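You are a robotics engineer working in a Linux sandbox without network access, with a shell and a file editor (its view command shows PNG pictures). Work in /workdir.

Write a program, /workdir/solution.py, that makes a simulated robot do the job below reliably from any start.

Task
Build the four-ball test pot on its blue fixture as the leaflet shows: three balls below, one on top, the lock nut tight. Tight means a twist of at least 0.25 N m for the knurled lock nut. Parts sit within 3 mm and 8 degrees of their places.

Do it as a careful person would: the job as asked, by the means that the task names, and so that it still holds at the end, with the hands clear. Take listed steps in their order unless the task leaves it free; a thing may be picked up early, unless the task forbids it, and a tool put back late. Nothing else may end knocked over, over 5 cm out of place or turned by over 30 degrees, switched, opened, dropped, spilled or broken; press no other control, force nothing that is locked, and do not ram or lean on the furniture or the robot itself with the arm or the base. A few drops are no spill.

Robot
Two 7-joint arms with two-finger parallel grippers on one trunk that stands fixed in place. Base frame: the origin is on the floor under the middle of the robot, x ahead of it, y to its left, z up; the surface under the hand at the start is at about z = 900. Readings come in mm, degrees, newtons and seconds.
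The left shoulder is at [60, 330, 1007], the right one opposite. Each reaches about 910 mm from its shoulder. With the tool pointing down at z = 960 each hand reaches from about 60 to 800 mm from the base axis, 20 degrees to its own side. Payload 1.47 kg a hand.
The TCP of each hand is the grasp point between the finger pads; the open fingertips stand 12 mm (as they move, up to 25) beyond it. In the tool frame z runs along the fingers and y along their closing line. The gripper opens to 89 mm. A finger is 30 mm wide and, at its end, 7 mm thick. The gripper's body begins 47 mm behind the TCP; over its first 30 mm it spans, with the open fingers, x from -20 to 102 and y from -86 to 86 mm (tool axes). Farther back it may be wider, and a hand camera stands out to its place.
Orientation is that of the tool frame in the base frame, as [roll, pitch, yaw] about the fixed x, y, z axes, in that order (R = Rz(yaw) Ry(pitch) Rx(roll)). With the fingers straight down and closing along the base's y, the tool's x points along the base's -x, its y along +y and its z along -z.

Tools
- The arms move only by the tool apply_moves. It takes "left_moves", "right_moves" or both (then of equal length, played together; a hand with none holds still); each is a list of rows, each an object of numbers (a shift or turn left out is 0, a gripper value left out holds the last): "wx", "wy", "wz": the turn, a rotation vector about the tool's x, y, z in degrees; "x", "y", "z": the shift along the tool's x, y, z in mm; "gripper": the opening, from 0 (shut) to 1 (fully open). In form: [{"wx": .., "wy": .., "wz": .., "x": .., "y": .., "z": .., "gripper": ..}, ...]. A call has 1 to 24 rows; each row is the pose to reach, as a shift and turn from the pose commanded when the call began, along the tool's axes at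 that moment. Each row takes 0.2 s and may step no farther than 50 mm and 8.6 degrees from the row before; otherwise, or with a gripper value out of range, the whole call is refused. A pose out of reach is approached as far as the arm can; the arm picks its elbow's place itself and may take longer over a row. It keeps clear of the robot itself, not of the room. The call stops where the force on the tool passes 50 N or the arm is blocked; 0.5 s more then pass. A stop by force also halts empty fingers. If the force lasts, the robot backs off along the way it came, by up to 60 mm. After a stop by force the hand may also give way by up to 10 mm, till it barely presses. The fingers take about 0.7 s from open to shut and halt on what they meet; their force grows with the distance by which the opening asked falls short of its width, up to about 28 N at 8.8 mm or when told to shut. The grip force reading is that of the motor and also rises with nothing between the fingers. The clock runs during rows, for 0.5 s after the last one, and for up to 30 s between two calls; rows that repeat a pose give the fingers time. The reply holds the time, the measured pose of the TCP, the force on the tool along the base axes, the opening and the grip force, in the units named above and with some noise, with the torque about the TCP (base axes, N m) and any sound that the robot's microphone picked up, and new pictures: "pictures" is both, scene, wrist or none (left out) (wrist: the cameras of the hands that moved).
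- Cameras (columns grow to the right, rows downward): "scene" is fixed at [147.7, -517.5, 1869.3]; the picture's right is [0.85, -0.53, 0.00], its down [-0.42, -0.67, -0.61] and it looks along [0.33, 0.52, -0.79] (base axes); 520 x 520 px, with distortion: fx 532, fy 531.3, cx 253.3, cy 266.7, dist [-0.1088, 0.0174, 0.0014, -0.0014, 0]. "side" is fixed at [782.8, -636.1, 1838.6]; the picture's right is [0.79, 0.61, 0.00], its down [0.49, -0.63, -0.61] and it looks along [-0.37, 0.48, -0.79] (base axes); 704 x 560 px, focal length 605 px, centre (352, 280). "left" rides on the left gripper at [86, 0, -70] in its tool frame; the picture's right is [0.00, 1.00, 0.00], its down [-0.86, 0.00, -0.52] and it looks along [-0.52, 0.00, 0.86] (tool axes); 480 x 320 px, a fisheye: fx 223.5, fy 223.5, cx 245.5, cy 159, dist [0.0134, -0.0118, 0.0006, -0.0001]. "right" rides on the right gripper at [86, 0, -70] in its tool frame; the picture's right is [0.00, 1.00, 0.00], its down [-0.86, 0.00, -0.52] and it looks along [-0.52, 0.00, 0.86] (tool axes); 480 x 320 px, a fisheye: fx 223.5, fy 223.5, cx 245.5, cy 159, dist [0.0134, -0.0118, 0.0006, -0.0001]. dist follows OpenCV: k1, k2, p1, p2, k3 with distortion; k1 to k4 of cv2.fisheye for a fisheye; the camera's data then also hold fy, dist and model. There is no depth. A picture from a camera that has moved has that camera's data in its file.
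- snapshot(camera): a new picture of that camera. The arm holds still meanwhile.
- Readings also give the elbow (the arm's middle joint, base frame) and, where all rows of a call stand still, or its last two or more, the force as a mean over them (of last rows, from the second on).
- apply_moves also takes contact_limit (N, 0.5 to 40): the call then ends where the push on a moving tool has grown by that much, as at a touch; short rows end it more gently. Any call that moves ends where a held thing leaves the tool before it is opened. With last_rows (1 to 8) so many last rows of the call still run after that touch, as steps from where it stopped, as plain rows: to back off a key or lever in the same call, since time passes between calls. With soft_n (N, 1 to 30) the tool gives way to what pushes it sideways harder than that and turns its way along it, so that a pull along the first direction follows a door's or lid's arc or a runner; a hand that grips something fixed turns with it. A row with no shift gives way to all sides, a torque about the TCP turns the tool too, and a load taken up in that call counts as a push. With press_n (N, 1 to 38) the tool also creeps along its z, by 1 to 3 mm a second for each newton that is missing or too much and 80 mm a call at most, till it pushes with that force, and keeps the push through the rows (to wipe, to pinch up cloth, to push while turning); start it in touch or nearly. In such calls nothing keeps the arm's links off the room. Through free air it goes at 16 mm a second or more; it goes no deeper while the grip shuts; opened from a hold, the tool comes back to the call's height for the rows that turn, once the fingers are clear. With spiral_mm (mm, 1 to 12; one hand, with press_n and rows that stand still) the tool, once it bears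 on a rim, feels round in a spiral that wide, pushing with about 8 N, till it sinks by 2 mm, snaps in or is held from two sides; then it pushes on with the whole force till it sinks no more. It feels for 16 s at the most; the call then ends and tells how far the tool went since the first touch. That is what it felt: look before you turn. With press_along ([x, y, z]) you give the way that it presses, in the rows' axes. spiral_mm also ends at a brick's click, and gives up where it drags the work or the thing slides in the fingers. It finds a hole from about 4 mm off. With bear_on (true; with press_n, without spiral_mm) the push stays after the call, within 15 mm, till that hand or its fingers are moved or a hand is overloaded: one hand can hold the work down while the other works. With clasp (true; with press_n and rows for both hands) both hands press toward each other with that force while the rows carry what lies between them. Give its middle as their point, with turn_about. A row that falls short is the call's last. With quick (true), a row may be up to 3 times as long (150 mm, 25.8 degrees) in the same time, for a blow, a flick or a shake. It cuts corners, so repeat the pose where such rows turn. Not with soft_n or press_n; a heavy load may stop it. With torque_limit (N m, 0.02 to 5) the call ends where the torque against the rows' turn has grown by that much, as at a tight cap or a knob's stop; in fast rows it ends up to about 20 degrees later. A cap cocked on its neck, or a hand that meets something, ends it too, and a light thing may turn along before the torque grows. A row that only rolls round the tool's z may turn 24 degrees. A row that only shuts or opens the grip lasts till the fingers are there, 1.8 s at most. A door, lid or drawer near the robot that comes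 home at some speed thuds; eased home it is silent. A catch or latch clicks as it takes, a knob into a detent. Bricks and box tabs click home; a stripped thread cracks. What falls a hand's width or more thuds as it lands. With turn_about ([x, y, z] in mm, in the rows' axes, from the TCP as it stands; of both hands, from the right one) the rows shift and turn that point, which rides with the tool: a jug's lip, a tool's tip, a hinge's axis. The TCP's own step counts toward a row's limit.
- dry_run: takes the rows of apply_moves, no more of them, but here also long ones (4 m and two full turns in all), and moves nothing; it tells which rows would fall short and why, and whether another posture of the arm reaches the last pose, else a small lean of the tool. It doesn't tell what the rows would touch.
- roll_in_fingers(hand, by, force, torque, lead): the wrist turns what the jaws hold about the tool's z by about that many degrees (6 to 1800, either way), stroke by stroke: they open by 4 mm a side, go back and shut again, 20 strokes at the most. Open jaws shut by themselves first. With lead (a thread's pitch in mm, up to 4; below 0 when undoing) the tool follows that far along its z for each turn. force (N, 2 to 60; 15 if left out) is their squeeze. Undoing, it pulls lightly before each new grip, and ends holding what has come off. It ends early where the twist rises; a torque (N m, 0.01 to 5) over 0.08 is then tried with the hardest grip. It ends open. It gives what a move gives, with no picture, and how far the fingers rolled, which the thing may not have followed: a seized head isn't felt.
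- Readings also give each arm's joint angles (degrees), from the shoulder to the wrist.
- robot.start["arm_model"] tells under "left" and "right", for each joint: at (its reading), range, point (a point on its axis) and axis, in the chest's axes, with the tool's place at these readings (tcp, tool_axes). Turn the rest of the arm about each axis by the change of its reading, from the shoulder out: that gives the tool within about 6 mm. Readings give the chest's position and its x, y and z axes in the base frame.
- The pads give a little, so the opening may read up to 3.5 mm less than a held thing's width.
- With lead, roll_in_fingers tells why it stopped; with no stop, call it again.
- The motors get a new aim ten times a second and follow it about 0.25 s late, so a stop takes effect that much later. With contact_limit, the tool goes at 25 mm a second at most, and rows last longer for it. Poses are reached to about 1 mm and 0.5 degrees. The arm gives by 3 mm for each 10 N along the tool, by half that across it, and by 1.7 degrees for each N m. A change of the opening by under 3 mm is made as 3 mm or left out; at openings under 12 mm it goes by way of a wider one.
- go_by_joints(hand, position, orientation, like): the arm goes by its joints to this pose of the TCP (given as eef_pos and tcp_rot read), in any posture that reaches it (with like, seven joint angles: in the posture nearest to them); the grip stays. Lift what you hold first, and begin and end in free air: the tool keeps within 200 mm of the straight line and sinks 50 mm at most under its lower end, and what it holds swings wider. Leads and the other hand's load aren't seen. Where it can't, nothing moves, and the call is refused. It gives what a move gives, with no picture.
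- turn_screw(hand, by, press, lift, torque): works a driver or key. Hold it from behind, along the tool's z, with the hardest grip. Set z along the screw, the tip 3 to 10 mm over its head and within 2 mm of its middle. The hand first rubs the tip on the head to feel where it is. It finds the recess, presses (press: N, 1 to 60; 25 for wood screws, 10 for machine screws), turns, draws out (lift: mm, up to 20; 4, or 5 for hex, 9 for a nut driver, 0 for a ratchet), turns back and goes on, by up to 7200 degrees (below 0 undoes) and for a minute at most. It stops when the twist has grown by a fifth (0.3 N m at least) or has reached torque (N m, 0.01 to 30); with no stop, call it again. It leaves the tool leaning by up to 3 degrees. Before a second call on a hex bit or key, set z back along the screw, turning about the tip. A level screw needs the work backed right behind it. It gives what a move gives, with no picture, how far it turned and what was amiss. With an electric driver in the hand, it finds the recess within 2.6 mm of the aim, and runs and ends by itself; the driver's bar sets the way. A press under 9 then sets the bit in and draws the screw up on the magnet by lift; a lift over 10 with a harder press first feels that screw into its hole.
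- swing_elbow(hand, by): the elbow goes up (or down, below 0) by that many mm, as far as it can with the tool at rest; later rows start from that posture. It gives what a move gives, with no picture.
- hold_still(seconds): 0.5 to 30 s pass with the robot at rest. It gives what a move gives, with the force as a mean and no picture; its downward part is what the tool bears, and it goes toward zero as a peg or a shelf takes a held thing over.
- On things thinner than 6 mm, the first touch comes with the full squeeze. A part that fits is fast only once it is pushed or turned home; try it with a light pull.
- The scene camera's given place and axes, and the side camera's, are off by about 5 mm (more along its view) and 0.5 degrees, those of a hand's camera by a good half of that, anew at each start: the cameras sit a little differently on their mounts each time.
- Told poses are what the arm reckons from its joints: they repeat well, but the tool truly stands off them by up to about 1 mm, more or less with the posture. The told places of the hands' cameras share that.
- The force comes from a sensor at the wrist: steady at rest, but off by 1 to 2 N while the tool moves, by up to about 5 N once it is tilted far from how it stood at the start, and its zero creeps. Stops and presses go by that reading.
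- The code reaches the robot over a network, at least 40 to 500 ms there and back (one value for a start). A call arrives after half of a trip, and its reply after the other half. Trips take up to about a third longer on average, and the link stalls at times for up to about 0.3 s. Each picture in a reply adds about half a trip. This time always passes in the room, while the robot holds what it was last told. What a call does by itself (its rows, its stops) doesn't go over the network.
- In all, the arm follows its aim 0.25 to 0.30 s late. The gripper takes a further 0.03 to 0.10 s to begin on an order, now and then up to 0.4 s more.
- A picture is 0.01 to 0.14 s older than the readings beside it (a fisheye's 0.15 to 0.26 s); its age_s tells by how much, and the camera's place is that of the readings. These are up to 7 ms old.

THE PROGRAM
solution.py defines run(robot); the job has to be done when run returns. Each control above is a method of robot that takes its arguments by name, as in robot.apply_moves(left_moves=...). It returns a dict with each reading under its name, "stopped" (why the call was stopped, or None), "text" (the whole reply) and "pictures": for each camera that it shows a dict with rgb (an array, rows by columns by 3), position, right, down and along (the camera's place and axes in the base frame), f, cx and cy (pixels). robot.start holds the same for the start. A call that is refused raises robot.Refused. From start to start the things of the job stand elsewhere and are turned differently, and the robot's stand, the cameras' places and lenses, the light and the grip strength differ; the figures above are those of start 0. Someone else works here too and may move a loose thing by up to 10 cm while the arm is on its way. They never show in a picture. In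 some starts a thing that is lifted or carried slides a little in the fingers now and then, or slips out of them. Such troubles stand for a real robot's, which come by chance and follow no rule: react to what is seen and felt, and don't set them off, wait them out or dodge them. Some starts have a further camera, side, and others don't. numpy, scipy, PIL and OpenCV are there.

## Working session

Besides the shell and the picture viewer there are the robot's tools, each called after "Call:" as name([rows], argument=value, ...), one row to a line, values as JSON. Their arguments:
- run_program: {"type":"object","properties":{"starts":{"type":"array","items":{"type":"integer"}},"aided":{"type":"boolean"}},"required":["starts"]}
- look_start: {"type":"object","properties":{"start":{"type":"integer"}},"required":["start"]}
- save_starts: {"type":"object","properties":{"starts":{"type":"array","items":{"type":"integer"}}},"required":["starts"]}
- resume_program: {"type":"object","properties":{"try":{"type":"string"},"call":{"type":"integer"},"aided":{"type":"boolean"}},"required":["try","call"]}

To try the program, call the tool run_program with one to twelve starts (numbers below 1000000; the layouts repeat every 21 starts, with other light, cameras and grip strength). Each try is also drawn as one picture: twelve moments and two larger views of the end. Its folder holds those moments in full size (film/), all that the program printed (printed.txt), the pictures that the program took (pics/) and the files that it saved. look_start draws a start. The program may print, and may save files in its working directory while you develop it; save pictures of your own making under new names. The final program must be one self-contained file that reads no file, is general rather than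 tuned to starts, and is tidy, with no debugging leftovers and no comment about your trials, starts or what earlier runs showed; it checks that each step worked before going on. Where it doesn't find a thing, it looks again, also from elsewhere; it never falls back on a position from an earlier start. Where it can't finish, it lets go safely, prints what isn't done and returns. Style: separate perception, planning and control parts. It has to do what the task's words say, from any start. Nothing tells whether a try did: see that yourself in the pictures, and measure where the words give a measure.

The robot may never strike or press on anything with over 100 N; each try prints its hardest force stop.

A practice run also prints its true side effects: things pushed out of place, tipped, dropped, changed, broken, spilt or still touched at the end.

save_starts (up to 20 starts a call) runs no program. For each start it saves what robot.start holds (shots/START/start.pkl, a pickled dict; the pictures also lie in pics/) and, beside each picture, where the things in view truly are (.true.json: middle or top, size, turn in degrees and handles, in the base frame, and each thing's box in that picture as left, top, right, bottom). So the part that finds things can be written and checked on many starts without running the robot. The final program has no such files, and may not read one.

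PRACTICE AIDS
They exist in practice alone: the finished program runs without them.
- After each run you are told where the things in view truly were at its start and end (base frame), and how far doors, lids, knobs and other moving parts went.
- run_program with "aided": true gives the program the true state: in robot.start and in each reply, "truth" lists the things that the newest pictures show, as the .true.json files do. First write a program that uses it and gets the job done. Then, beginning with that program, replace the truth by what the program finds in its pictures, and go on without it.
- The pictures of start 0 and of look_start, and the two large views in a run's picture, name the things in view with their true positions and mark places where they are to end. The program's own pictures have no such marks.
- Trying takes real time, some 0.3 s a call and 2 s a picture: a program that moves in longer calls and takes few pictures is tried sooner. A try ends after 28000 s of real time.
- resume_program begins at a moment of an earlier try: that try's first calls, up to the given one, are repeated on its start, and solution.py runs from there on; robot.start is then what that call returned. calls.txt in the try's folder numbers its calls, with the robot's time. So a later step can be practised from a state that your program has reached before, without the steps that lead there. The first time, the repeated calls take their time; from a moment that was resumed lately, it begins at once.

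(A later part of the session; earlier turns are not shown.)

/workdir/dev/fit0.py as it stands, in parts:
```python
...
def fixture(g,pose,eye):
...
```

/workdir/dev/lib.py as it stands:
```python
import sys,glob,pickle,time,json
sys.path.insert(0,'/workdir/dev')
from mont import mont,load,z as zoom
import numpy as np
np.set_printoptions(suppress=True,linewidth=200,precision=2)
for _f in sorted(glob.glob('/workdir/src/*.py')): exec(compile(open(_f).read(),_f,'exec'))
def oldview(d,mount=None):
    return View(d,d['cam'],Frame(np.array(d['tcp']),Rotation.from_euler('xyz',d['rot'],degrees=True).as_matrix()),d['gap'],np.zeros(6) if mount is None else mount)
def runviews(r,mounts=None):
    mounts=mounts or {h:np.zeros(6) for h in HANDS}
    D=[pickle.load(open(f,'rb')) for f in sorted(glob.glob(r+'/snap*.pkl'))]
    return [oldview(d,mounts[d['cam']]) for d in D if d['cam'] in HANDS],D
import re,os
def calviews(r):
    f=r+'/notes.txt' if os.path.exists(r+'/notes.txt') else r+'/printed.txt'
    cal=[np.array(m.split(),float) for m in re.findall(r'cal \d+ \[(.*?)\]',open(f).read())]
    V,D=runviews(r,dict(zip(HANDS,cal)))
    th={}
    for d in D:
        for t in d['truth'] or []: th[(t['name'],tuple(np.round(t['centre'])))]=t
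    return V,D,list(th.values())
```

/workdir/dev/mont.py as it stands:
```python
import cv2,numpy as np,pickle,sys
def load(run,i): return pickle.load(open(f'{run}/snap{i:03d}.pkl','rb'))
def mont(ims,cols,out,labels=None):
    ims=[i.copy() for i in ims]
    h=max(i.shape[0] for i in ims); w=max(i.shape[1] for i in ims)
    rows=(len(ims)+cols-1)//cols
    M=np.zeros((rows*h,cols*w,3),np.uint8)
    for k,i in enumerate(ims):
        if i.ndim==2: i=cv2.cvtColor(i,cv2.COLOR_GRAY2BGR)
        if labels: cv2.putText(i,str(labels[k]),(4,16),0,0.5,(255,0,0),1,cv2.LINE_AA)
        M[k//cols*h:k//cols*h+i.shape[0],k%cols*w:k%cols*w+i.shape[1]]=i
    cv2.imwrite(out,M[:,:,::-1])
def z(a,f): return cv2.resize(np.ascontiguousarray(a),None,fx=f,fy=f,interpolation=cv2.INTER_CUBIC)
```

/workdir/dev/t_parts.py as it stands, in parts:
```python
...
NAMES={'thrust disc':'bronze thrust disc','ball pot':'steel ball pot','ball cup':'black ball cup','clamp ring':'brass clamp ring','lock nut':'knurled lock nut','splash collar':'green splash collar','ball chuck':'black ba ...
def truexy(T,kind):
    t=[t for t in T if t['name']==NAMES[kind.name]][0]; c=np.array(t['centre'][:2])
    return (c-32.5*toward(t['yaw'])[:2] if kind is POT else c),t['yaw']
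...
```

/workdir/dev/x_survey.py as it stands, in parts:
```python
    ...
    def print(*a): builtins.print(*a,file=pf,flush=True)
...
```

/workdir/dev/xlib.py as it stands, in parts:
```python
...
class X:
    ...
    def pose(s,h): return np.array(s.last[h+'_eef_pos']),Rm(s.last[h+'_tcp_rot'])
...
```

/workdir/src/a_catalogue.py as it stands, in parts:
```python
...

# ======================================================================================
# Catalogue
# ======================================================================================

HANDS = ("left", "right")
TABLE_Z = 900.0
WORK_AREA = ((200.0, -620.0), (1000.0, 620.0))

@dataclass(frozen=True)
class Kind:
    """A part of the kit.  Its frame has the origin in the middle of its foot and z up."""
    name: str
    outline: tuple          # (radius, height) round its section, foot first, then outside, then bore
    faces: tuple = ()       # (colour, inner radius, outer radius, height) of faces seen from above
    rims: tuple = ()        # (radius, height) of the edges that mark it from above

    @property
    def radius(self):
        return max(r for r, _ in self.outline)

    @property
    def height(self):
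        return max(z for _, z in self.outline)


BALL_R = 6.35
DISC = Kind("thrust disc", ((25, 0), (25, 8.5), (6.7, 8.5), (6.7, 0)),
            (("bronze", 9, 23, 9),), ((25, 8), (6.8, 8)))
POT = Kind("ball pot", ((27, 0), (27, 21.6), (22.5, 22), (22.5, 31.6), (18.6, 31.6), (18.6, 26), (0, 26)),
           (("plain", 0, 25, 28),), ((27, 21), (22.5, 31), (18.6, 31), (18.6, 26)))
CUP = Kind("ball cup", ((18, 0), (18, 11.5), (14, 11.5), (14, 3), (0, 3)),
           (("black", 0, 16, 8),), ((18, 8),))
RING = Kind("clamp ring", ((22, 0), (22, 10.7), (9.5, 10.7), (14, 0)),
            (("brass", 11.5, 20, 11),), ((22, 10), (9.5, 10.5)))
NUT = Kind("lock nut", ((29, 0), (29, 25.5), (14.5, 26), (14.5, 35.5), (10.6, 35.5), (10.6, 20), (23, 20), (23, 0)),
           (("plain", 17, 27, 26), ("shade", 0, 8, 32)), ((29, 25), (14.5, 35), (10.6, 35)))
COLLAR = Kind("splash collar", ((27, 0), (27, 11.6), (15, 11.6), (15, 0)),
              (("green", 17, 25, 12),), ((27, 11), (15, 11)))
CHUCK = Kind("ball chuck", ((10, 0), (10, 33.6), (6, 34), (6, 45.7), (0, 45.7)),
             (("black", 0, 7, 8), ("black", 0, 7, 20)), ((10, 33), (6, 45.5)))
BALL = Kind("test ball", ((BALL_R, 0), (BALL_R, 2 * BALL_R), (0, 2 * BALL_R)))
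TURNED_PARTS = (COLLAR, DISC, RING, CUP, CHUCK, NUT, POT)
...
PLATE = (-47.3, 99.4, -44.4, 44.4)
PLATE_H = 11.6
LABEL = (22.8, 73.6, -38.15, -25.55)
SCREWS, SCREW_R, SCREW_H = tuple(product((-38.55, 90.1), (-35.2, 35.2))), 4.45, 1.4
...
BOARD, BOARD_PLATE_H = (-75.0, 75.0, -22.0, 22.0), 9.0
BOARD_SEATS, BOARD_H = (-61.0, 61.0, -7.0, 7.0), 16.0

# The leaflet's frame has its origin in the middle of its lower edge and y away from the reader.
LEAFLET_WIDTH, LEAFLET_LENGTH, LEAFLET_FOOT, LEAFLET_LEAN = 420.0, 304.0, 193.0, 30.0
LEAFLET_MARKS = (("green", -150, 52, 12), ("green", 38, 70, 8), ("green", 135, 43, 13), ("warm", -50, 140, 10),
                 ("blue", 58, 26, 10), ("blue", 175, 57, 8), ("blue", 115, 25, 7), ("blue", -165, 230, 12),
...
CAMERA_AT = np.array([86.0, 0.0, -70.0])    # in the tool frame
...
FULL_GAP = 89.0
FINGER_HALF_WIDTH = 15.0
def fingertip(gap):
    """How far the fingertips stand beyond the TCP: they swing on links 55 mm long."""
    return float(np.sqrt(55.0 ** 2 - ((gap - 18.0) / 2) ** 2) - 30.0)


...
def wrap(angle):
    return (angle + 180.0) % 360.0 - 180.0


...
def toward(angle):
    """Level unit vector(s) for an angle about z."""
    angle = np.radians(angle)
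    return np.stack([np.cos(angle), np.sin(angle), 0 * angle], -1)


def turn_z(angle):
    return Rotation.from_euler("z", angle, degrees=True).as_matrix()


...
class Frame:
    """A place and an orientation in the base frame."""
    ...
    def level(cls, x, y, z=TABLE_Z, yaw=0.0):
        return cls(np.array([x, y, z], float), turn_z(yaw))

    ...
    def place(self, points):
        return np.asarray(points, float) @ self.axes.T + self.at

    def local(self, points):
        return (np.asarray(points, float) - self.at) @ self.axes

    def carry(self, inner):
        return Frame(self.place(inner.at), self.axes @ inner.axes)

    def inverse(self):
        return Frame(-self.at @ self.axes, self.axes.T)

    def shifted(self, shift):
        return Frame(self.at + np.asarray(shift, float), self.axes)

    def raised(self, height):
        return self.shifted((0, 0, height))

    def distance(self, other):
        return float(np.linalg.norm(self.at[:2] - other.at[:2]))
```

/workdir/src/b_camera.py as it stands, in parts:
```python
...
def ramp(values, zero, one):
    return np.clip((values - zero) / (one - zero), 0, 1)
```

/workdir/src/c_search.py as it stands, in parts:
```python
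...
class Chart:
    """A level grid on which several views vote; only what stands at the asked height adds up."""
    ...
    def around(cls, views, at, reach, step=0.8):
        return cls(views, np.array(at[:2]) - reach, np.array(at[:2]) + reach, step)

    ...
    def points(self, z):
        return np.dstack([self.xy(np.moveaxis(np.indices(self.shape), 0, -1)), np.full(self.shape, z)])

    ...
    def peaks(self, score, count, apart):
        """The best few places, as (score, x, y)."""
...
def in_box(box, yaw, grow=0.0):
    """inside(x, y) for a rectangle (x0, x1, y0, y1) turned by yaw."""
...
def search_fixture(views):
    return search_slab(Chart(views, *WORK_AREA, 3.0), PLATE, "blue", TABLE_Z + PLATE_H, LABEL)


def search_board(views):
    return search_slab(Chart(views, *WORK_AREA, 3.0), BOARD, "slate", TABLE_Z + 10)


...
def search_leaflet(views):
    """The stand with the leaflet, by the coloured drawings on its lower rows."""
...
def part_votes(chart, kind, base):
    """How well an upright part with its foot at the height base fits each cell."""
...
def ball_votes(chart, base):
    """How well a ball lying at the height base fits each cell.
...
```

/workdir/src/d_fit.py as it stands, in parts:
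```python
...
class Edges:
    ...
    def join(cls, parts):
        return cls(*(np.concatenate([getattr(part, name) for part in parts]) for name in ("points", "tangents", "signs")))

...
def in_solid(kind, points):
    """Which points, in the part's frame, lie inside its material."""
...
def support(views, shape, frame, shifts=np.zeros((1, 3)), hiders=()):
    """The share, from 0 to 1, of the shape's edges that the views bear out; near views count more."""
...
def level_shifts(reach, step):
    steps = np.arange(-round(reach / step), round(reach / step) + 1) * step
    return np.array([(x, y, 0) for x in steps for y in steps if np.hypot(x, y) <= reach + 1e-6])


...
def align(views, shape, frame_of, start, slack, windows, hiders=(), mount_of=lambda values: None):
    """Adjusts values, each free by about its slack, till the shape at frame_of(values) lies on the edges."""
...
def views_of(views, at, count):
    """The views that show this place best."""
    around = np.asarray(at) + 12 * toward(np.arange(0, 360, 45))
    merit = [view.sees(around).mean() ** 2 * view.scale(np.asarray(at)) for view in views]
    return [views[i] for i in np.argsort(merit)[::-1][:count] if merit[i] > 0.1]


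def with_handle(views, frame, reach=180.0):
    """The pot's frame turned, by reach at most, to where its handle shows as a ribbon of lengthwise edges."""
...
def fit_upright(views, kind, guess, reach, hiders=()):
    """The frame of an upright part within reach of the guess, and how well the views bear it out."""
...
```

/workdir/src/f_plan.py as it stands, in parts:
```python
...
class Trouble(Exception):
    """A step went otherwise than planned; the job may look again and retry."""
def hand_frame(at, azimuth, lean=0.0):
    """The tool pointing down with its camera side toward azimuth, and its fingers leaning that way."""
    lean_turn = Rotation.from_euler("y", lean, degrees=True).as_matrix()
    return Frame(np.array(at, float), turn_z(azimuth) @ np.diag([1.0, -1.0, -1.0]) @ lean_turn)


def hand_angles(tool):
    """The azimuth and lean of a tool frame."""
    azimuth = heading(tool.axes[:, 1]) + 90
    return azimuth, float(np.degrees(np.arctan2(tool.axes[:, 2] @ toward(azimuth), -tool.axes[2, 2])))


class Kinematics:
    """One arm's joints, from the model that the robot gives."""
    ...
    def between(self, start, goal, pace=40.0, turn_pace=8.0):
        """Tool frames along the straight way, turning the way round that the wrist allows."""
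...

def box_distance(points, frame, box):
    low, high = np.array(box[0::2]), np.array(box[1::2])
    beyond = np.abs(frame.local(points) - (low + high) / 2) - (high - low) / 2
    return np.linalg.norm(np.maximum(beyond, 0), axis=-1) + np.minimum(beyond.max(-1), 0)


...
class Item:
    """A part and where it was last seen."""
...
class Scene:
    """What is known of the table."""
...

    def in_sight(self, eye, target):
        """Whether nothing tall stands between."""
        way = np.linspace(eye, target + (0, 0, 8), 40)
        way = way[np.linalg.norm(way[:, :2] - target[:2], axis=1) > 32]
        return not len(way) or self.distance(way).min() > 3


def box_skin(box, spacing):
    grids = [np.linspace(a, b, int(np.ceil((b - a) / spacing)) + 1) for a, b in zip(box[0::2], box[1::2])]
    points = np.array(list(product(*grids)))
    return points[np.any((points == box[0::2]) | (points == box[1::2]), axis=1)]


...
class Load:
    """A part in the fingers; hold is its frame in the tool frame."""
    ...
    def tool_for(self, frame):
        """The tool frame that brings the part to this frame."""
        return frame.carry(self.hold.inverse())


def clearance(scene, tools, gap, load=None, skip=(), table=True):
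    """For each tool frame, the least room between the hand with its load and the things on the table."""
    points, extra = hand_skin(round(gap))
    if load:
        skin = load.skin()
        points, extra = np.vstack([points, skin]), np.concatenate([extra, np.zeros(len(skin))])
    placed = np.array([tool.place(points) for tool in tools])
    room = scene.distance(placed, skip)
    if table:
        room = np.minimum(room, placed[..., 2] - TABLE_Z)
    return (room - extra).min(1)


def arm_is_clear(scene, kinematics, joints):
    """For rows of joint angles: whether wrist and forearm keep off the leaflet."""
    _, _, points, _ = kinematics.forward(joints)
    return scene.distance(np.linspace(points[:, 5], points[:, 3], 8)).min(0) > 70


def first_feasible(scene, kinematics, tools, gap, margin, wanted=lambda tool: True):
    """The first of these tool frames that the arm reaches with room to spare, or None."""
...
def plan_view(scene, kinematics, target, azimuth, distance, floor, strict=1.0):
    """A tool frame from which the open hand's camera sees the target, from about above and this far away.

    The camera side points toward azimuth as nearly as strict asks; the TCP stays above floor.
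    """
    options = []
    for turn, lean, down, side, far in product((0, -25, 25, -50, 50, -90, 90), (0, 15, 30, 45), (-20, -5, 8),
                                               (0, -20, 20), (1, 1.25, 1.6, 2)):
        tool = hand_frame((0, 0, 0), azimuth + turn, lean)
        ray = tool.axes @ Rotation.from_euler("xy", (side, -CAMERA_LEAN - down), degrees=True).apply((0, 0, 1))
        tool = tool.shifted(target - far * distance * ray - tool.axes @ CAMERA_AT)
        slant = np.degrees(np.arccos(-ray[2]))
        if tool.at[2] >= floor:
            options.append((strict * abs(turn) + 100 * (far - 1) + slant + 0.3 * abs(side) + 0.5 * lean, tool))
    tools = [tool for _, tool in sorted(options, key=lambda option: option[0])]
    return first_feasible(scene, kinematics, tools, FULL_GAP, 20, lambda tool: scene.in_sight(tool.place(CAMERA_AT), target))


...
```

View /workdir/v/b1.png

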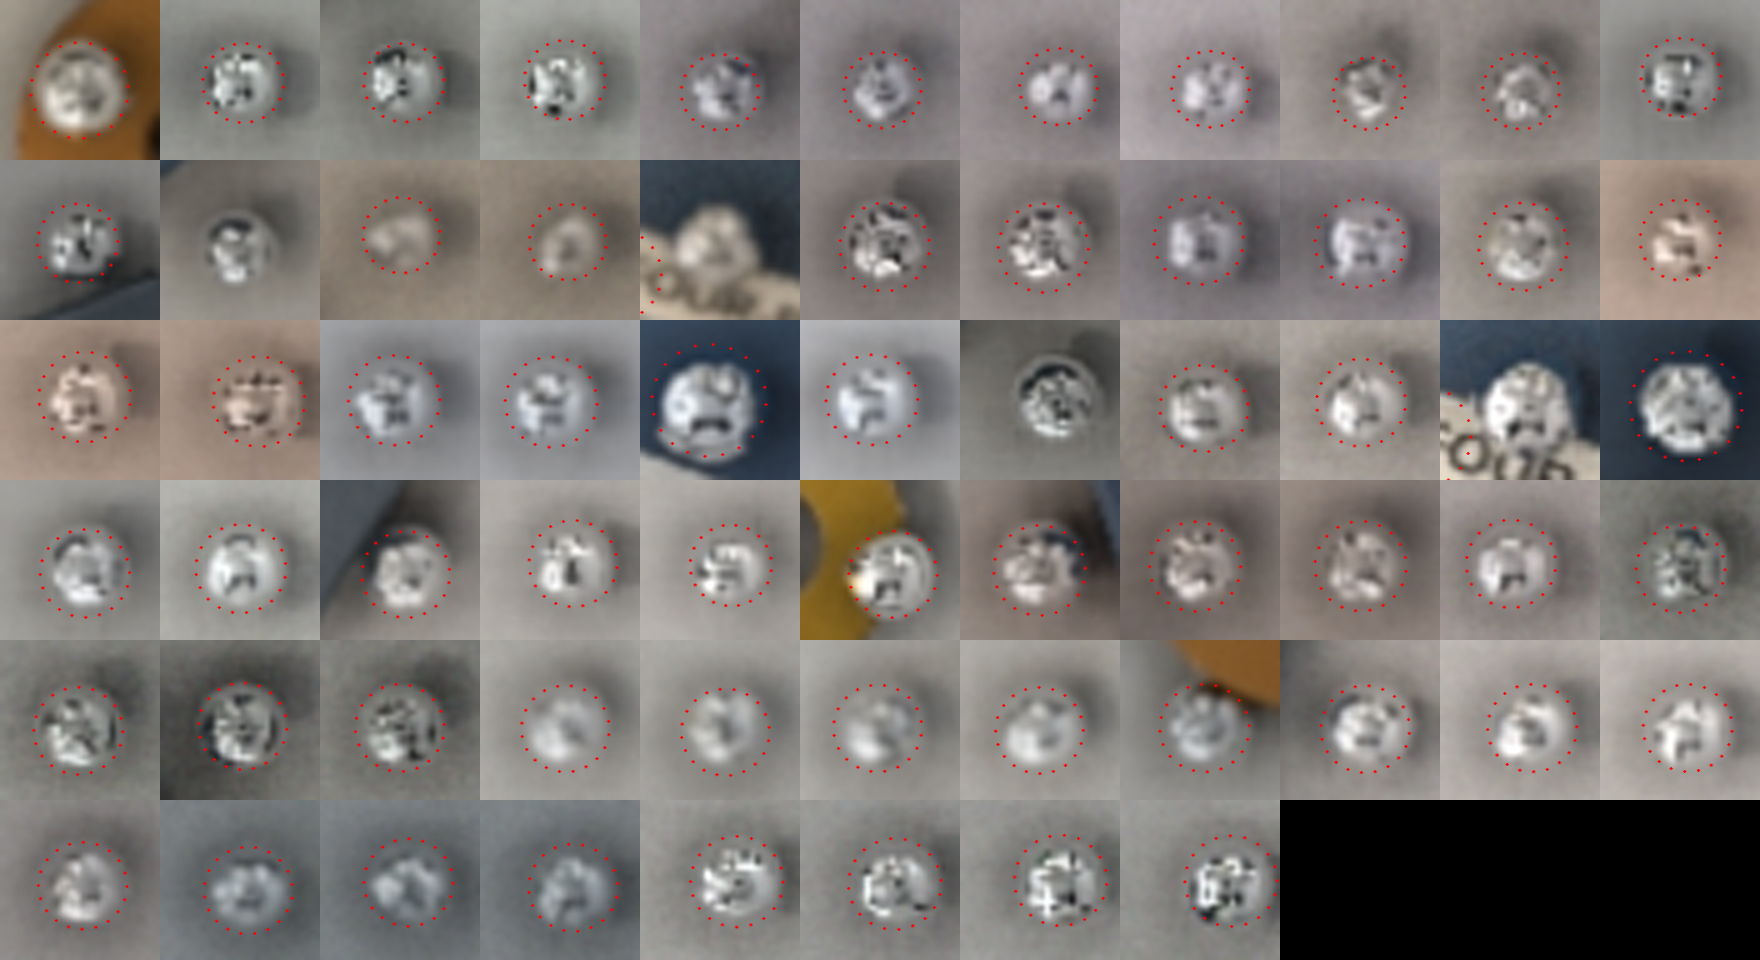

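```bash
cd /workdir; python3 - <<'E'
p='src/a_catalogue.py'; s=open(p).read()
s=s.replace('''    rims: tuple = ()        # (radius, height) of the edges that mark it from above
''','''    rims: tuple = ()        # (radius, height) of the edges that mark it from above
    grip_height: float = 2  # of the fingertips above its foot
''')
s=s.replace("((27, 21), (22.5, 31), (18.6, 31), (18.6, 26)))","((27, 21), (22.5, 31), (18.6, 31), (18.6, 26)), 6)")
s=s.replace('''(("black", 0, 16, 8),), ((18, 8),))''','''(("black", 0, 16, 8),), ((18, 8),), 7)''')
s=s.replace("((29, 25), (14.5, 35), (10.6, 35)))","((29, 25), (14.5, 35), (10.6, 35)), 6)")
s=s.replace("((10, 33), (6, 45.5)))","((10, 33), (6, 45.5)), 21)")
s=s.replace("(BALL_R, 2 * BALL_R), (0, 2 * BALL_R)))","(BALL_R, 2 * BALL_R), (0, 2 * BALL_R)), grip_height=2.5)")
s=s.replace('''# The leaflet's frame''','''

@dataclass(frozen=True)
class Step:
    """A step of the leaflet: a part and its seat in the fixture's frame."""
    kind: Kind
    seat: tuple             # where its foot ends
    entry: float            # the height of the rim that its foot has to pass
    drop: float = 0.0       # how far above its seat the fingers have to let go


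STEPS = (Step(DISC, (0, 0, 11.8), 26.5), Step(POT, (0, 0, 20.8), 37), Step(CUP, (0, 0, 46.8), 53),
         Step(BALL, (0, 7.4, 49.8), 63, 11), Step(BALL, (-6.4, -3.7, 49.8), 63, 11), Step(BALL, (6.4, -3.7, 49.8), 63, 11),
         Step(RING, (0, 0, 59), 63), Step(BALL, (0, 0, 60.2), 71, 9), Step(NUT, (0, 0, 49), 73),
         Step(COLLAR, (0, 0, 75), 86), Step(CHUCK, (0, 0, 68), 88))

# The leaflet's frame''')
s=s.replace("BOARD_SEATS, BOARD_H = (-61.0, 61.0, -7.0, 7.0), 16.0\n\n\n\n","BOARD_SEATS, BOARD_H = (-61.0, 61.0, -7.0, 7.0), 16.0\n\n\n")
open(p,'w').write(s)

# move the scene model (Trouble, distances, Item, Scene, Load) in front of perception's locating part
p='src/f_plan.py'; s=open(p).read()
a=s.index("def box_distance"); b=s.index("def box_skin"); scene=s[a:b]; s=s[:a]+s[b:]
a=s.index("@dataclass\nclass Load"); b=s.index("def clearance"); load=s[a:b]; s=s[:a]+s[b:]
open(p,'w').write(s)
open('src/e_scene.py','w').write('''
# ======================================================================================
# Perception: what stands where
# ======================================================================================

'''+scene+load+'''def locate_parts(views, scene, kinds, area=WORK_AREA):
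    """Those of these parts that the views show upright on the table."""
    chart, options, found = Chart(views, *area, 1.5), [], []
    for kind in kinds:
        for votes, x, y in chart.peaks(part_votes(chart, kind, TABLE_Z), 3, 15):
            near = views_of(views, (x, y, TABLE_Z + kind.height / 2), 4)
            frame, shown = fit_upright(near, kind, Frame.level(x, y), 2.5)
            if votes > 0.12 and shown > 0.27:
                options.append((votes * shown, Item(kind, with_handle(near, frame) if kind is POT else frame)))
    for _, item in sorted(options, key=lambda option: -option[0]):
        taken = replace(scene, loose=[other for other in scene.loose + found if other.kind is not BALL])
        if all(other.kind is not item.kind for other in found) and taken.distance(item.frame.at + (0, 0, 4)) > item.kind.radius - 6:
            found.append(item)
    return found


def locate_balls(views, scene, area=WORK_AREA):
    """What looks like loose balls, on the table or on top of a flat thing, as (votes, item), the likeliest first."""
    decks = [(scene.fixture.place((26, 0, 0)), 90, PLATE_H)] + [(scene.board.at, 80, BOARD_PLATE_H)] * bool(scene.board)
    decks += [(item.frame.at, 30, item.kind.height) for item in scene.loose if item.kind in (DISC, RING, COLLAR)]
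    charts = [(Chart(views, *area, 1.5), 0.0)] + [(Chart.around(views, at, reach, 1.0), top) for at, reach, top in decks]
    options, found = [], []
    for chart, top in charts:
        for votes, x, y in chart.peaks(ball_votes(chart, TABLE_Z + top), 12 if top else 60, 8):
            foot = np.array([x, y, TABLE_Z + top])
            u, v, _ = scene.fixture.local(foot)
            borne = not top or scene.bears(foot)
            if borne and scene.distance(foot + (0, 0, BALL_R)) > BALL_R - 2.5:
                decoy = in_box(LABEL, 0)(u, v) or np.linalg.norm(np.subtract(SCREWS, (u, v)), axis=1).min() < 6
                options.append((votes * (0.3 if decoy else 1) * (0.2 + 0.8 * ramp(np.hypot(u, v), 620, 470)), foot))
    for votes, foot in sorted(options, key=lambda option: -option[0]):
        if votes > 0.04 and all(np.linalg.norm(foot[:2] - item.frame.at[:2]) > 10 for _, item in found):
            found.append((votes, Item(BALL, Frame(foot))))
    return found


def relocate(view, item, reach, hiders=()):
    """The part's frame if this close view shows it within reach of where it was, else None."""
    if item.kind is BALL:
        chart = Chart.around([view], item.frame.at, reach + 4, 0.4)
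        near = np.linalg.norm(chart.points(0)[..., :2] - item.frame.at[:2], axis=-1) < reach
        votes, x, y = chart.peaks(ball_votes(chart, item.frame.at[2]) * near, 1, 1)[0]
        return Frame(np.array([x, y, item.frame.at[2]]), item.frame.axes) if votes > 0.22 else None
    frame, shown = fit_upright([view], item.kind, item.frame, reach, hiders)
    if shown < 0.22:
        return None
    return with_handle([view], frame, 10) if item.kind is POT else frame


def refit_load(view, load):
    """The load as this view shows it between the fingers, where it may have slid or tilted; None if it does not."""
    tool = view.tool
    if load.kind is BALL:
        frame = relocate(view, Item(BALL, tool.carry(load.hold)), 8)
        return frame and Load(BALL, Frame(tool.local(frame.at) * (1, 0, 1), load.hold.axes))
    pivot = load.hold.place((0, 0, load.kind.grip_height + 4))

    def frame_of(values):
        turn = Rotation.from_euler("y", values[3], degrees=True).as_matrix()
        return tool.carry(Frame(pivot + turn @ (load.hold.at - pivot) + values[:3], turn @ load.hold.axes))

    slides = level_shifts(12, 0.8)[:, (0, 2, 1)]
    tilts = np.arange(-24, 25, 3)
    shown = np.array([support([view], load.kind, frame_of(np.array([0, 0, 0, tilt])), slides @ tool.axes.T) for tilt in tilts])
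    shown *= 1 - 0.004 * np.abs(tilts)[:, None] - 0.008 * np.linalg.norm(slides, axis=1)
    tilt, slide = np.unravel_index(np.argmax(shown), shown.shape)
    values = align([view], load.kind, frame_of, (*slides[slide], tilts[tilt]), np.array([1, 0.3, 0.3, 0.5]), (2.0, 1.5))
    frame = frame_of(values)
    if support([view], load.kind, frame)[0] < 0.22:
        return None
    return Load(load.kind, tool.inverse().carry(with_handle([view], frame, 10) if load.kind is POT else frame))
''')
p='src/e_scene.py'; s=open(p).read()
s=s.replace('''    def in_sight(''','''    def bears(self, foot):
        """Whether something solid lies right under this point."""
        under = foot - (0, 0, 2)
        return (replace(self, loose=[], built=[]).distance(under) < 0
                or any(in_solid(item.kind, item.frame.local(under)) for item in self.loose))

    def in_sight(''')
open(p,'w').write(s)
E
cat > dev/t_loc.py <<'E'
from lib import *
from t_parts import truexy
for r in sys.argv[1:]:
    V,D,T=calviews(r); V=[v for v,d in zip(V,D) if d['tag']!='ball']; t0=time.time()
    sc=Scene(); sc.fixture=search_fixture(V)[1]; sc.leaflet=search_leaflet(V)[1]; sc.board=search_board(V)[1]
    c=sc.fixture.place((26,0,12)); vs=views_of(V,c,6); fo=lambda v:Frame.level(v[0],v[1],900,v[2])
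    sc.fixture=fo(align(vs,PLATE,fo,(*sc.fixture.at[:2],sc.fixture.yaw),5.0,(8,5,3,2)))
    sc.loose=locate_parts(V,sc,TURNED_PARTS); t1=time.time()
    o=f"{len(sc.loose)} maxd {max(np.linalg.norm(i.frame.at[:2]-truexy(T,i.kind)[0]) for i in sc.loose):.1f} yaw {[round(float(wrap(i.frame.yaw-truexy(T,POT)[1])),1) for i in sc.loose if i.kind is POT]} "
    balls=np.array([t['centre'] for t in T if t['name']=='steel test ball'])
    for s,i in locate_balls(V,sc)[:7]:
        p=i.frame.at; d=np.linalg.norm(balls-p-(0,0,6.35),axis=1).min(); u=p-sc.fixture.at
        o+=f" *{s:.2f}d{d:.0f}" if d<6 else f" {s:.2f}({u[0]:.0f},{u[1]:.0f},{u[2]:.0f})"
    print(r[-2:],o,round(t1-t0),round(time.time()-t1),flush=True)
E
(python3 dev/t_loc.py runs/009* runs/010_start2[2-5] > /tmp/a.txt &  python3 dev/t_loc.py runs/010_start2[6-9] runs/010_start3* > /tmp/b.txt; wait); cat /tmp/a.txt /tmp/b.txt
```

```text
t0 7 maxd 1.6 yaw [0.0]  *0.47d1 *0.39d2 *0.37d2 *0.30d2 0.15(-33,35,12) 0.14(-31,-28,12) 0.12(33,35,12) 9 5
11 7 maxd 1.8 yaw [0.5]  *0.47d1 *0.44d1 *0.29d0 *0.28d4 0.16(-33,36,12) 0.12(-32,-28,12) 0.10(33,35,12) 9 5
17 7 maxd 0.9 yaw [-0.5]  *0.45d2 *0.42d3 *0.30d3 *0.22d2 0.18(6,552,0) 0.13(-31,-27,12) 0.12(6,563,0) 9 5
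t4 5 maxd 1.8 yaw []  *0.36d3 *0.34d1 *0.27d2 *0.25d2 0.22(162,89,0) 0.22(166,65,0) 0.20(165,77,0) 9 5
22 7 maxd 1.0 yaw [1.0]  *0.58d1 *0.50d2 *0.43d1 *0.36d5 0.19(6,555,0) 0.16(-33,35,12) 0.14(22,558,0) 10 6
23 7 maxd 1.6 yaw [0.5]  *0.49d2 *0.37d1 *0.28d1 *0.22d2 0.17(5,556,0) 0.13(-31,-27,12) 0.12(16,550,0) 10 5
24 7 maxd 2.1 yaw [-0.5]  *0.65d2 *0.47d2 *0.29d3 *0.29d4 0.19(5,555,0) 0.14(-31,-27,12) 0.14(17,549,0) 10 6
25 7 maxd 1.8 yaw [-1.0]  *0.52d2 *0.44d2 *0.26d1 *0.25d1 0.19(10,552,0) 0.19(-263,-150,0) 0.15(-448,-241,0) 10 6
26 7 maxd 1.2 yaw [1.0]  *0.83d1 *0.47d1 *0.47d2 *0.45d3 0.17(4,557,0) 0.13(33,36,12) 0.13(7,568,0) 10 5
27 7 maxd 1.0 yaw [0.5]  *0.44d0 *0.41d1 *0.39d1 *0.35d1 0.15(-33,36,12) 0.13(-31,-27,12) 0.12(-31,-66,12) 10 5
28 7 maxd 2.5 yaw [1.5]  *0.53d2 *0.49d2 *0.42d1 *0.30d4 0.15(-33,36,12) 0.14(34,36,12) 0.13(-31,-27,12) 10 5
29 7 maxd 1.3 yaw [0.0]  *0.48d1 *0.41d2 *0.23d2 0.15(-66,62,0) 0.13(-31,-27,12) 0.12(-33,36,12) 0.12(18,328,0) 10 5
30 7 maxd 1.1 yaw [-0.5]  *0.33d3 *0.32d3 *0.25d2 *0.20d3 0.14(-33,36,12) 0.11(20,259,0) 0.11(-31,-27,12) 10 5
31 7 maxd 1.8 yaw [-0.5]  *0.48d1 *0.47d1 *0.37d2 *0.24d3 0.17(-33,36,12) 0.15(6,558,0) 0.13(-30,-27,12) 11 5
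33 7 maxd 1.0 yaw [-0.5]  *0.51d1 *0.48d0 *0.48d1 *0.46d1 0.15(-33,36,12) 0.13(-31,-28,12) 0.11(213,336,0) 10 6
34 7 maxd 2.4 yaw [0.5]  *0.50d2 *0.45d3 *0.45d2 *0.41d3 0.15(5,555,0) 0.12(-430,-269,0) 0.11(-433,-170,0) 11 5
```

```bash
cd /workdir; python3 - <<'E'
p='src/e_scene.py'; s=open(p).read()
a=s.index("    def in_sight("); b=s.index("@dataclass\nclass Load")
s=s[:a]+'''    def in_sight(self, eye, target, skip=()):
        """Whether nothing stands between."""
        return self.distance(np.linspace(eye, target, 40)[:-3], skip).min() > 1


'''+s[b:]
open(p,'w').write(s)
p='src/f_plan.py'; s=open(p).read()
s=s.replace('''    return first_feasible(scene, kinematics, tools, FULL_GAP, 20, lambda tool: scene.in_sight(tool.place(CAMERA_AT), target))''',
'''    bare = replace(scene, loose=[], built=[], fixture=None, board=None)
    return first_feasible(scene, kinematics, tools, FULL_GAP, 20, lambda tool: bare.in_sight(tool.place(CAMERA_AT), target))''')
open(p,'w').write(s)
E
cat > src/g_grasp.py <<'E'

HOVER = 30.0            # how far above a grasp the hand stops to look
SEAT_LEANS = (0, 5, 10)
FAR_LEANS = (0, 10, 20, 30, 40, 50)


@dataclass
class Grasp:
    """A way to take a part: with which hand, how it will sit in the fingers, and how wide they open."""
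    hand: str
    load: Load
    yaw: float          # of the part's frame; for a round part, the hand's azimuth
    gap: float
    cost: float

    def tool(self, frame):
        return self.load.tool_for(Frame(frame.at, frame.axes if self.load.kind is POT else turn_z(self.yaw)))

    def hover(self, frame):
        return self.tool(frame).raised(max(HOVER, self.load.kind.height - self.load.kind.grip_height + 12))


def planned_load(kind, lean, offset, spin):
    """An upright part between leaning fingers, offset along their width, their lowest corner at its grip height."""
    tool = hand_frame((0, 0, 0), 0, lean)
    edge = kind.grip_height + (FINGER_HALF_WIDTH + offset) * np.sin(np.radians(lean))
    tool = tool.shifted(np.array([0, 0, edge]) - tool.axes @ (offset, 0, fingertip(2 * kind.radius)))
    return Load(kind, tool.inverse().carry(Frame.level(0, 0, 0, spin)))


def reachable(scene, kinematics, *series):
    """For lists of tool frames of equal length: at which indices the arm reaches all of them."""
    joints, reached = kinematics.inverse([tool for tools in series for tool in tools])
    return (reached & arm_is_clear(scene, kinematics, joints)).reshape(len(series), -1).all(0)


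def plan_grasps(scene, hand, kinematics, item, lean):
    """The grasps with this lean that the arm reaches and that leave room round the hand, the best first."""
    kind, outward, options = item.kind, kinematics.outward(item.frame.at), []
    azimuths = item.frame.yaw + np.array([0, 180, -20, 20, -40, 40, 160, 200, 140, 220]) if kind is POT else outward + np.arange(-135, 136, 15)
    for azimuth, offset, slack in product(azimuths, (0, -8, 8) if lean == 0 else (-9,), (18, 11)):
        yaw = item.frame.yaw if kind is POT else azimuth
        cost = 0.04 * abs(wrap(azimuth - outward)) + 0.08 * abs(wrap(azimuth - yaw)) + 0.6 * abs(offset) + (18 - slack)
        options.append(Grasp(hand, planned_load(kind, lean, offset, yaw - azimuth), yaw, 2 * kind.radius + slack, cost))
    good = reachable(scene, kinematics, *([pose(grasp, item.frame) for grasp in options] for pose in (Grasp.tool, Grasp.hover)))
    grasps = []
    under = [other for other in scene.loose if other is not item and other.distance(item.frame.at) < 1]
    for grasp in (grasp for grasp, reached in zip(options, good) if reached):
        tool, hover = grasp.tool(item.frame), grasp.hover(item.frame)
        room = clearance(scene, [tool.raised(2), tool.raised(12), hover], grasp.gap, skip=under + [item] * (kind is not POT)).min()
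        if room > 3:
            seen = scene.in_sight(hover.place(CAMERA_AT), item.frame.at + (0, 0, kind.height / 2), [item])
            beside = clearance(scene, [tool.raised(2), hover], grasp.gap, skip=under + [item], table=False).min()
            grasps.append(replace(grasp, cost=grasp.cost + 3 * max(9 - beside, 0) + 30 * (not seen)))
    return sorted(grasps, key=lambda grasp: grasp.cost)


def plan_setting(scene, kinematics, load, at, above, yaw=None):
    """The part's frame with which the hand can set it down at this place, coming from so far above; or None."""
    yaws = [yaw] if yaw is not None else [kinematics.outward(at) + turn for turn in sorted(range(-135, 136, 15), key=abs)]
    frames = [Frame(np.asarray(at, float), turn_z(yaw)) for yaw in yaws]
    tools = [load.tool_for(frame) for frame in frames]
    around, gap = replace(scene, built=[], fixture=None), 2 * load.kind.radius + 12
    for frame, tool, good in zip(frames, tools, reachable(scene, kinematics, tools, [tool.raised(above) for tool in tools])):
        if good and clearance(around, [tool, tool.raised(above)], gap, table=False).min() > 8:
            return frame
    return None


def seat_setting(scene, kinematics, load, step, fixture):
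    """plan_setting for a step's seat."""
    above = step.entry - step.seat[2] - step.drop + 8
    return plan_setting(scene, kinematics, load, fixture.place(step.seat) + (0, 0, step.drop), above,
                        fixture.yaw if step.kind is POT else None)


def plan_direct(scene, arms, item, step):
    """The best grasp with which one hand brings the part to its seat, or None."""
    rest, best = replace(scene, loose=[other for other in scene.loose if other is not item]), None
    for lean, (hand, kinematics) in product(SEAT_LEANS, arms.items()):
        extra = 2.0 * lean + 0.01 * np.linalg.norm(item.frame.at - kinematics.shoulder)
        if best and best.cost < extra:
            continue
        for grasp in plan_grasps(scene, hand, kinematics, item, lean)[:12 if item.kind is POT else 2]:
            if seat_setting(rest, kinematics, grasp.load, step, scene.fixture):
                if not best or grasp.cost + extra < best.cost:
                    best = replace(grasp, cost=grasp.cost + extra)
                break
    return best


def plan_any_grasp(scene, arms, item):
    """The best grasp of either hand, however far it has to lean, or None."""
    for lean in FAR_LEANS:
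        grasps = [replace(grasp, cost=grasp.cost + 0.05 * np.linalg.norm(item.frame.at - kinematics.shoulder))
                  for hand, kinematics in arms.items() for grasp in plan_grasps(scene, hand, kinematics, item, lean)[:1]]
        if grasps:
            return min(grasps, key=lambda grasp: grasp.cost)
    return None


def plan_spot(scene, arms, hand, load, near, step=None):
    """A free place on the table where the hand can set its load down, and from which it gets to the step's seat."""
    spots = np.array([(x, y, TABLE_Z) for x in np.arange(340, 721, 20.0) for y in np.arange(-360, 361, 20.0)])
    room = scene.distance(spots + (0, 0, 5)) - load.kind.radius
    stretch = np.max([np.linalg.norm(spots - kinematics.shoulder, axis=1) for kinematics in arms.values()], axis=0)
    cost = np.linalg.norm(spots - near, axis=1) + 4 * np.maximum(60 - room, 0) + 2 * np.maximum(stretch - 660, 0)
    for at in spots[np.argsort(cost)][room[np.argsort(cost)] > 30][:40]:
        for yaw in (-90, -45, -135, 0, 45, 90) if load.kind is POT else (None,):
            if yaw is not None and scene.distance(at + np.outer((45, 70, 95), toward(yaw)) + (0, 0, 8)).min() < 20:
                continue
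            frame = plan_setting(scene, arms[hand], load, at, HOVER, yaw)
            if frame:
                item = Item(load.kind, frame)
                if not step or plan_direct(replace(scene, loose=scene.loose + [item]), arms, item, step):
                    return frame
    raise Trouble(f"no free place for the {load.kind.name}")
E
cat > dev/t_plan.py <<'E'
from lib import *
from t_parts import NAMES
def true_scene(s):
    th={}
    for f in glob.glob(f'shots/{s}/pics/*.true.json'):
        for t in json.load(open(f))['things']: th[(t['name'],tuple(t['centre']))]=t
    T=list(th.values()); sc=Scene(); b=[t for t in T if t['name']=='ball board'][0]
    sc.board=Frame.level(*b['centre'][:2],900,b['yaw'])
    pin={6:(590,70),17:(590,-30)}.get(s,(b['centre'][0]+100,b['centre'][1]+220)); sc.fixture=Frame.level(*pin,900,-90)
    L=[t for t in T if t['name']=='leaflet' and t['centre'][1]<500]
    if L: sc.leaflet=Frame.level(*(np.array(L[0]['centre'][:2])-96.5*toward(L[0]['yaw']+90)[:2]),900,L[0]['yaw'])
    for t in T:
        for k in TURNED_PARTS:
            if NAMES[k.name]==t['name']: sc.loose.append(Item(k,Frame.level(*(np.array(t['centre'][:2])-(32.5*toward(t['yaw'])[:2] if k is POT else 0)),900,t['yaw'])))
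        if t['name']=='steel test ball': z=t['centre'][2]; sc.loose.append(Item(BALL,Frame.level(*t['centre'][:2],900 if z<910 else 909 if z<916 else 911.4)))
    return sc
if __name__=='__main__':
  for s in map(int,sys.argv[1:]):
    sc=true_scene(s); st=pickle.load(open(f'shots/{s}/start.pkl','rb')); arms={h:Kinematics(st,h) for h in HANDS}; t0=time.time(); o=[]
    def fmt(g,it): az,l=hand_angles(g.tool(it.frame)); return f"{g.hand[0]}{l:.0f}c{g.cost:.0f}"
    def relay(it,step):
        g=plan_any_grasp(sc,arms,it)
        if not g: return 'NOGRASP'
        o=fmt(g,it); sc.loose.remove(it)
        try: f=plan_spot(sc,arms,g.hand,g.load,it.frame.at,step)
        except Trouble: return o+'NOSPOT'
        it.frame=f; sc.loose.append(it); return o+f">({f.at[0]:.0f},{f.at[1]:.0f})"
    for it in [i for i in sc.loose if i.frame.at[2]>903]: o.append('clear '+relay(it,STEPS[3]))
    for step in STEPS:
        its=[i for i in sc.loose if i.kind is step.kind]
        if not its: continue
        it=its[0]; g=plan_direct(sc,arms,it,step); m=''
        if not g: m=relay(it,step); g=plan_direct(sc,arms,it,step)
        o.append(step.kind.name.split()[-1][:3]+' '+m+(fmt(g,it) if g else 'NONE'))
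        if it in sc.loose: sc.loose.remove(it)
        sc.built.append(Item(step.kind,Frame(sc.fixture.place(step.seat),sc.fixture.axes)))
    print(s,sc.leaflet is not None,'; '.join(o),round(time.time()-t0),flush=True)
E
(python3 dev/t_plan.py 0 1 2 3 4 5 6 7 8 9 10 > /tmp/a.txt 2>&1 &  python3 dev/t_plan.py 11 12 13 14 15 16 17 18 19 20 > /tmp/b.txt 2>&1; wait); cat /tmp/a.txt /tmp/b.txt
```

```text
0 False clear l0c21>(360,220); dis l0c4; pot l0c12; cup l0c5; bal r0c5; bal r0c5; bal r0c6; rin r0c7; bal l0c3; nut l0c5; col r30c45>(600,-120)r0c6; chu r5c21 12
1 False dis l0c7; pot l0c11; cup l0c4; bal r0c4; bal r0c5; bal l0c5; rin l20c43>(720,20)l10c33; bal r0c9; nut l0c7; col r0c5; chu r0c6 10
2 False dis l0c5; pot l0c13; cup l0c12; bal r0c7; bal r0c6; bal r0c5; rin r5c23; bal r0c6; nut r0c5; col r0c4; chu r0c5 8
3 False clear r0c44>(480,-40); dis r0c7; pot l0c9; cup l0c6; bal r0c6; bal r5c23; bal r0c5; rin r0c5; bal r0c5; nut r0c4; col r0c7; chu r0c5 12
4 False dis r0c5; pot l0c36>(540,120)r0c12; cup r0c6; bal r5c22; bal r5c21; rin r20c43>(560,-80)r5c21; nut r5c20; col r5c22; chu r10c29 15
5 False clear r0c50>(520,40); dis l0c5; pot l0c11; cup r0c7; bal r0c4; bal r0c7; bal r0c6; rin r0c6; bal r0c6; nut r0c5; col r30c46>(500,-80)r0c5; chu r0c7 15
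6 False clear r0c31>(440,-140); dis r0c5; pot l0c12; cup l0c5; bal r0c5; bal r30c48>(420,-60)r0c5; bal r0c5; rin r0c6; bal r0c4; nut l5c23; col r10c33; chu l0c7 15
7 False dis l0c6; pot l0c10; cup l0c4; bal r0c30; bal r0c7; bal r0c4; rin l0c5; bal r0c6; nut l0c7; col r20c44>(580,-100)r0c6; chu r5c22 11
8 False dis r5c21; pot l0c11; cup l0c6; bal l0c6; bal l0c9; bal l0c13; rin r10c31; bal l10c33; nut r10c32; col r20c44>(600,-80)l0c7; chu l0c5 11
9 False dis l0c6; pot l0c7; cup l0c4; bal l0c4; bal r30c45>(620,0)l0c7; bal l0c7; rin l0c7; bal l0c4; nut r0c29>(420,-200)l0c6; col r20c43>(600,-40)l0c7; chu l0c5 15
10 False dis l0c5; pot l0c11; cup r10c33; bal r0c13; bal l0c5; bal r0c6; rin l0c6; bal r0c6; nut r0c6; col l0c4; chu r10c33 6
11 False dis l0c7; pot l0c7; cup l0c6; bal l0c7; bal r0c33>(580,-100)l0c7; bal l0c10; rin l0c4; bal l0c6; nut r40c48>(620,-20)l0c7; col l20c45>(620,-20)l0c7; chu l0c5 19
12 False dis l0c5; pot l0c7; cup l0c6; bal l0c6; bal l0c4; bal r5c21; rin r10c31; bal r10c31; nut r10c33; col l0c7; chu l5c22 9
13 False dis l0c5; pot l0c9; cup r0c5; bal r0c4; bal r0c6; bal r0c12; rin r0c6; bal r0c7; nut r0c4; col r20c44>(500,-80)r0c5; chu r0c6 11
14 False dis l0c5; pot l0c14; cup r0c5; bal r20c43>(540,-120)r0c5; bal r0c6; bal r0c6; rin r0c5; bal r0c5; nut r0c5; col r10c33; chu r0c6 12
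15 False dis l0c4; pot l0c11; cup l0c5; bal l0c4; bal r0c6; bal r0c7; rin r0c4; bal r0c6; nut l0c7; col r20c45>(720,-20)r10c33; chu r5c22 8
16 False dis r0c6; pot r0c6; cup l0c4; bal r0c4; bal r0c4; bal r0c28; rin r0c5; bal r0c4; nut r5c22; col r0c6; chu r0c3 9
17 False dis r0c5; pot r5c35; cup r0c5; bal r0c4; bal r0c4; bal r0c7; rin r0c4; bal r0c23; nut r5c22; col r0c6; chu r0c6 9
18 False dis l0c12; pot l0c9; cup r0c6; bal l5c23; bal r20c45>(520,20)r0c6; bal r0c6; rin r0c4; nut r0c4; col r0c6; chu r0c5 11
19 False dis l0c5; pot l20c46>(520,140)l0c8; cup l5c20; bal r0c7; bal r0c13; bal r0c10; rin r0c5; bal r0c6; nut r0c4; col r0c7; chu l10c31 11
20 False dis l0c6; pot l0c14; cup l0c8; bal l0c6; bal l5c34; bal r10c33; rin r10c32; bal l0c5; nut r10c30; col r10c32; chu l0c9 8
```

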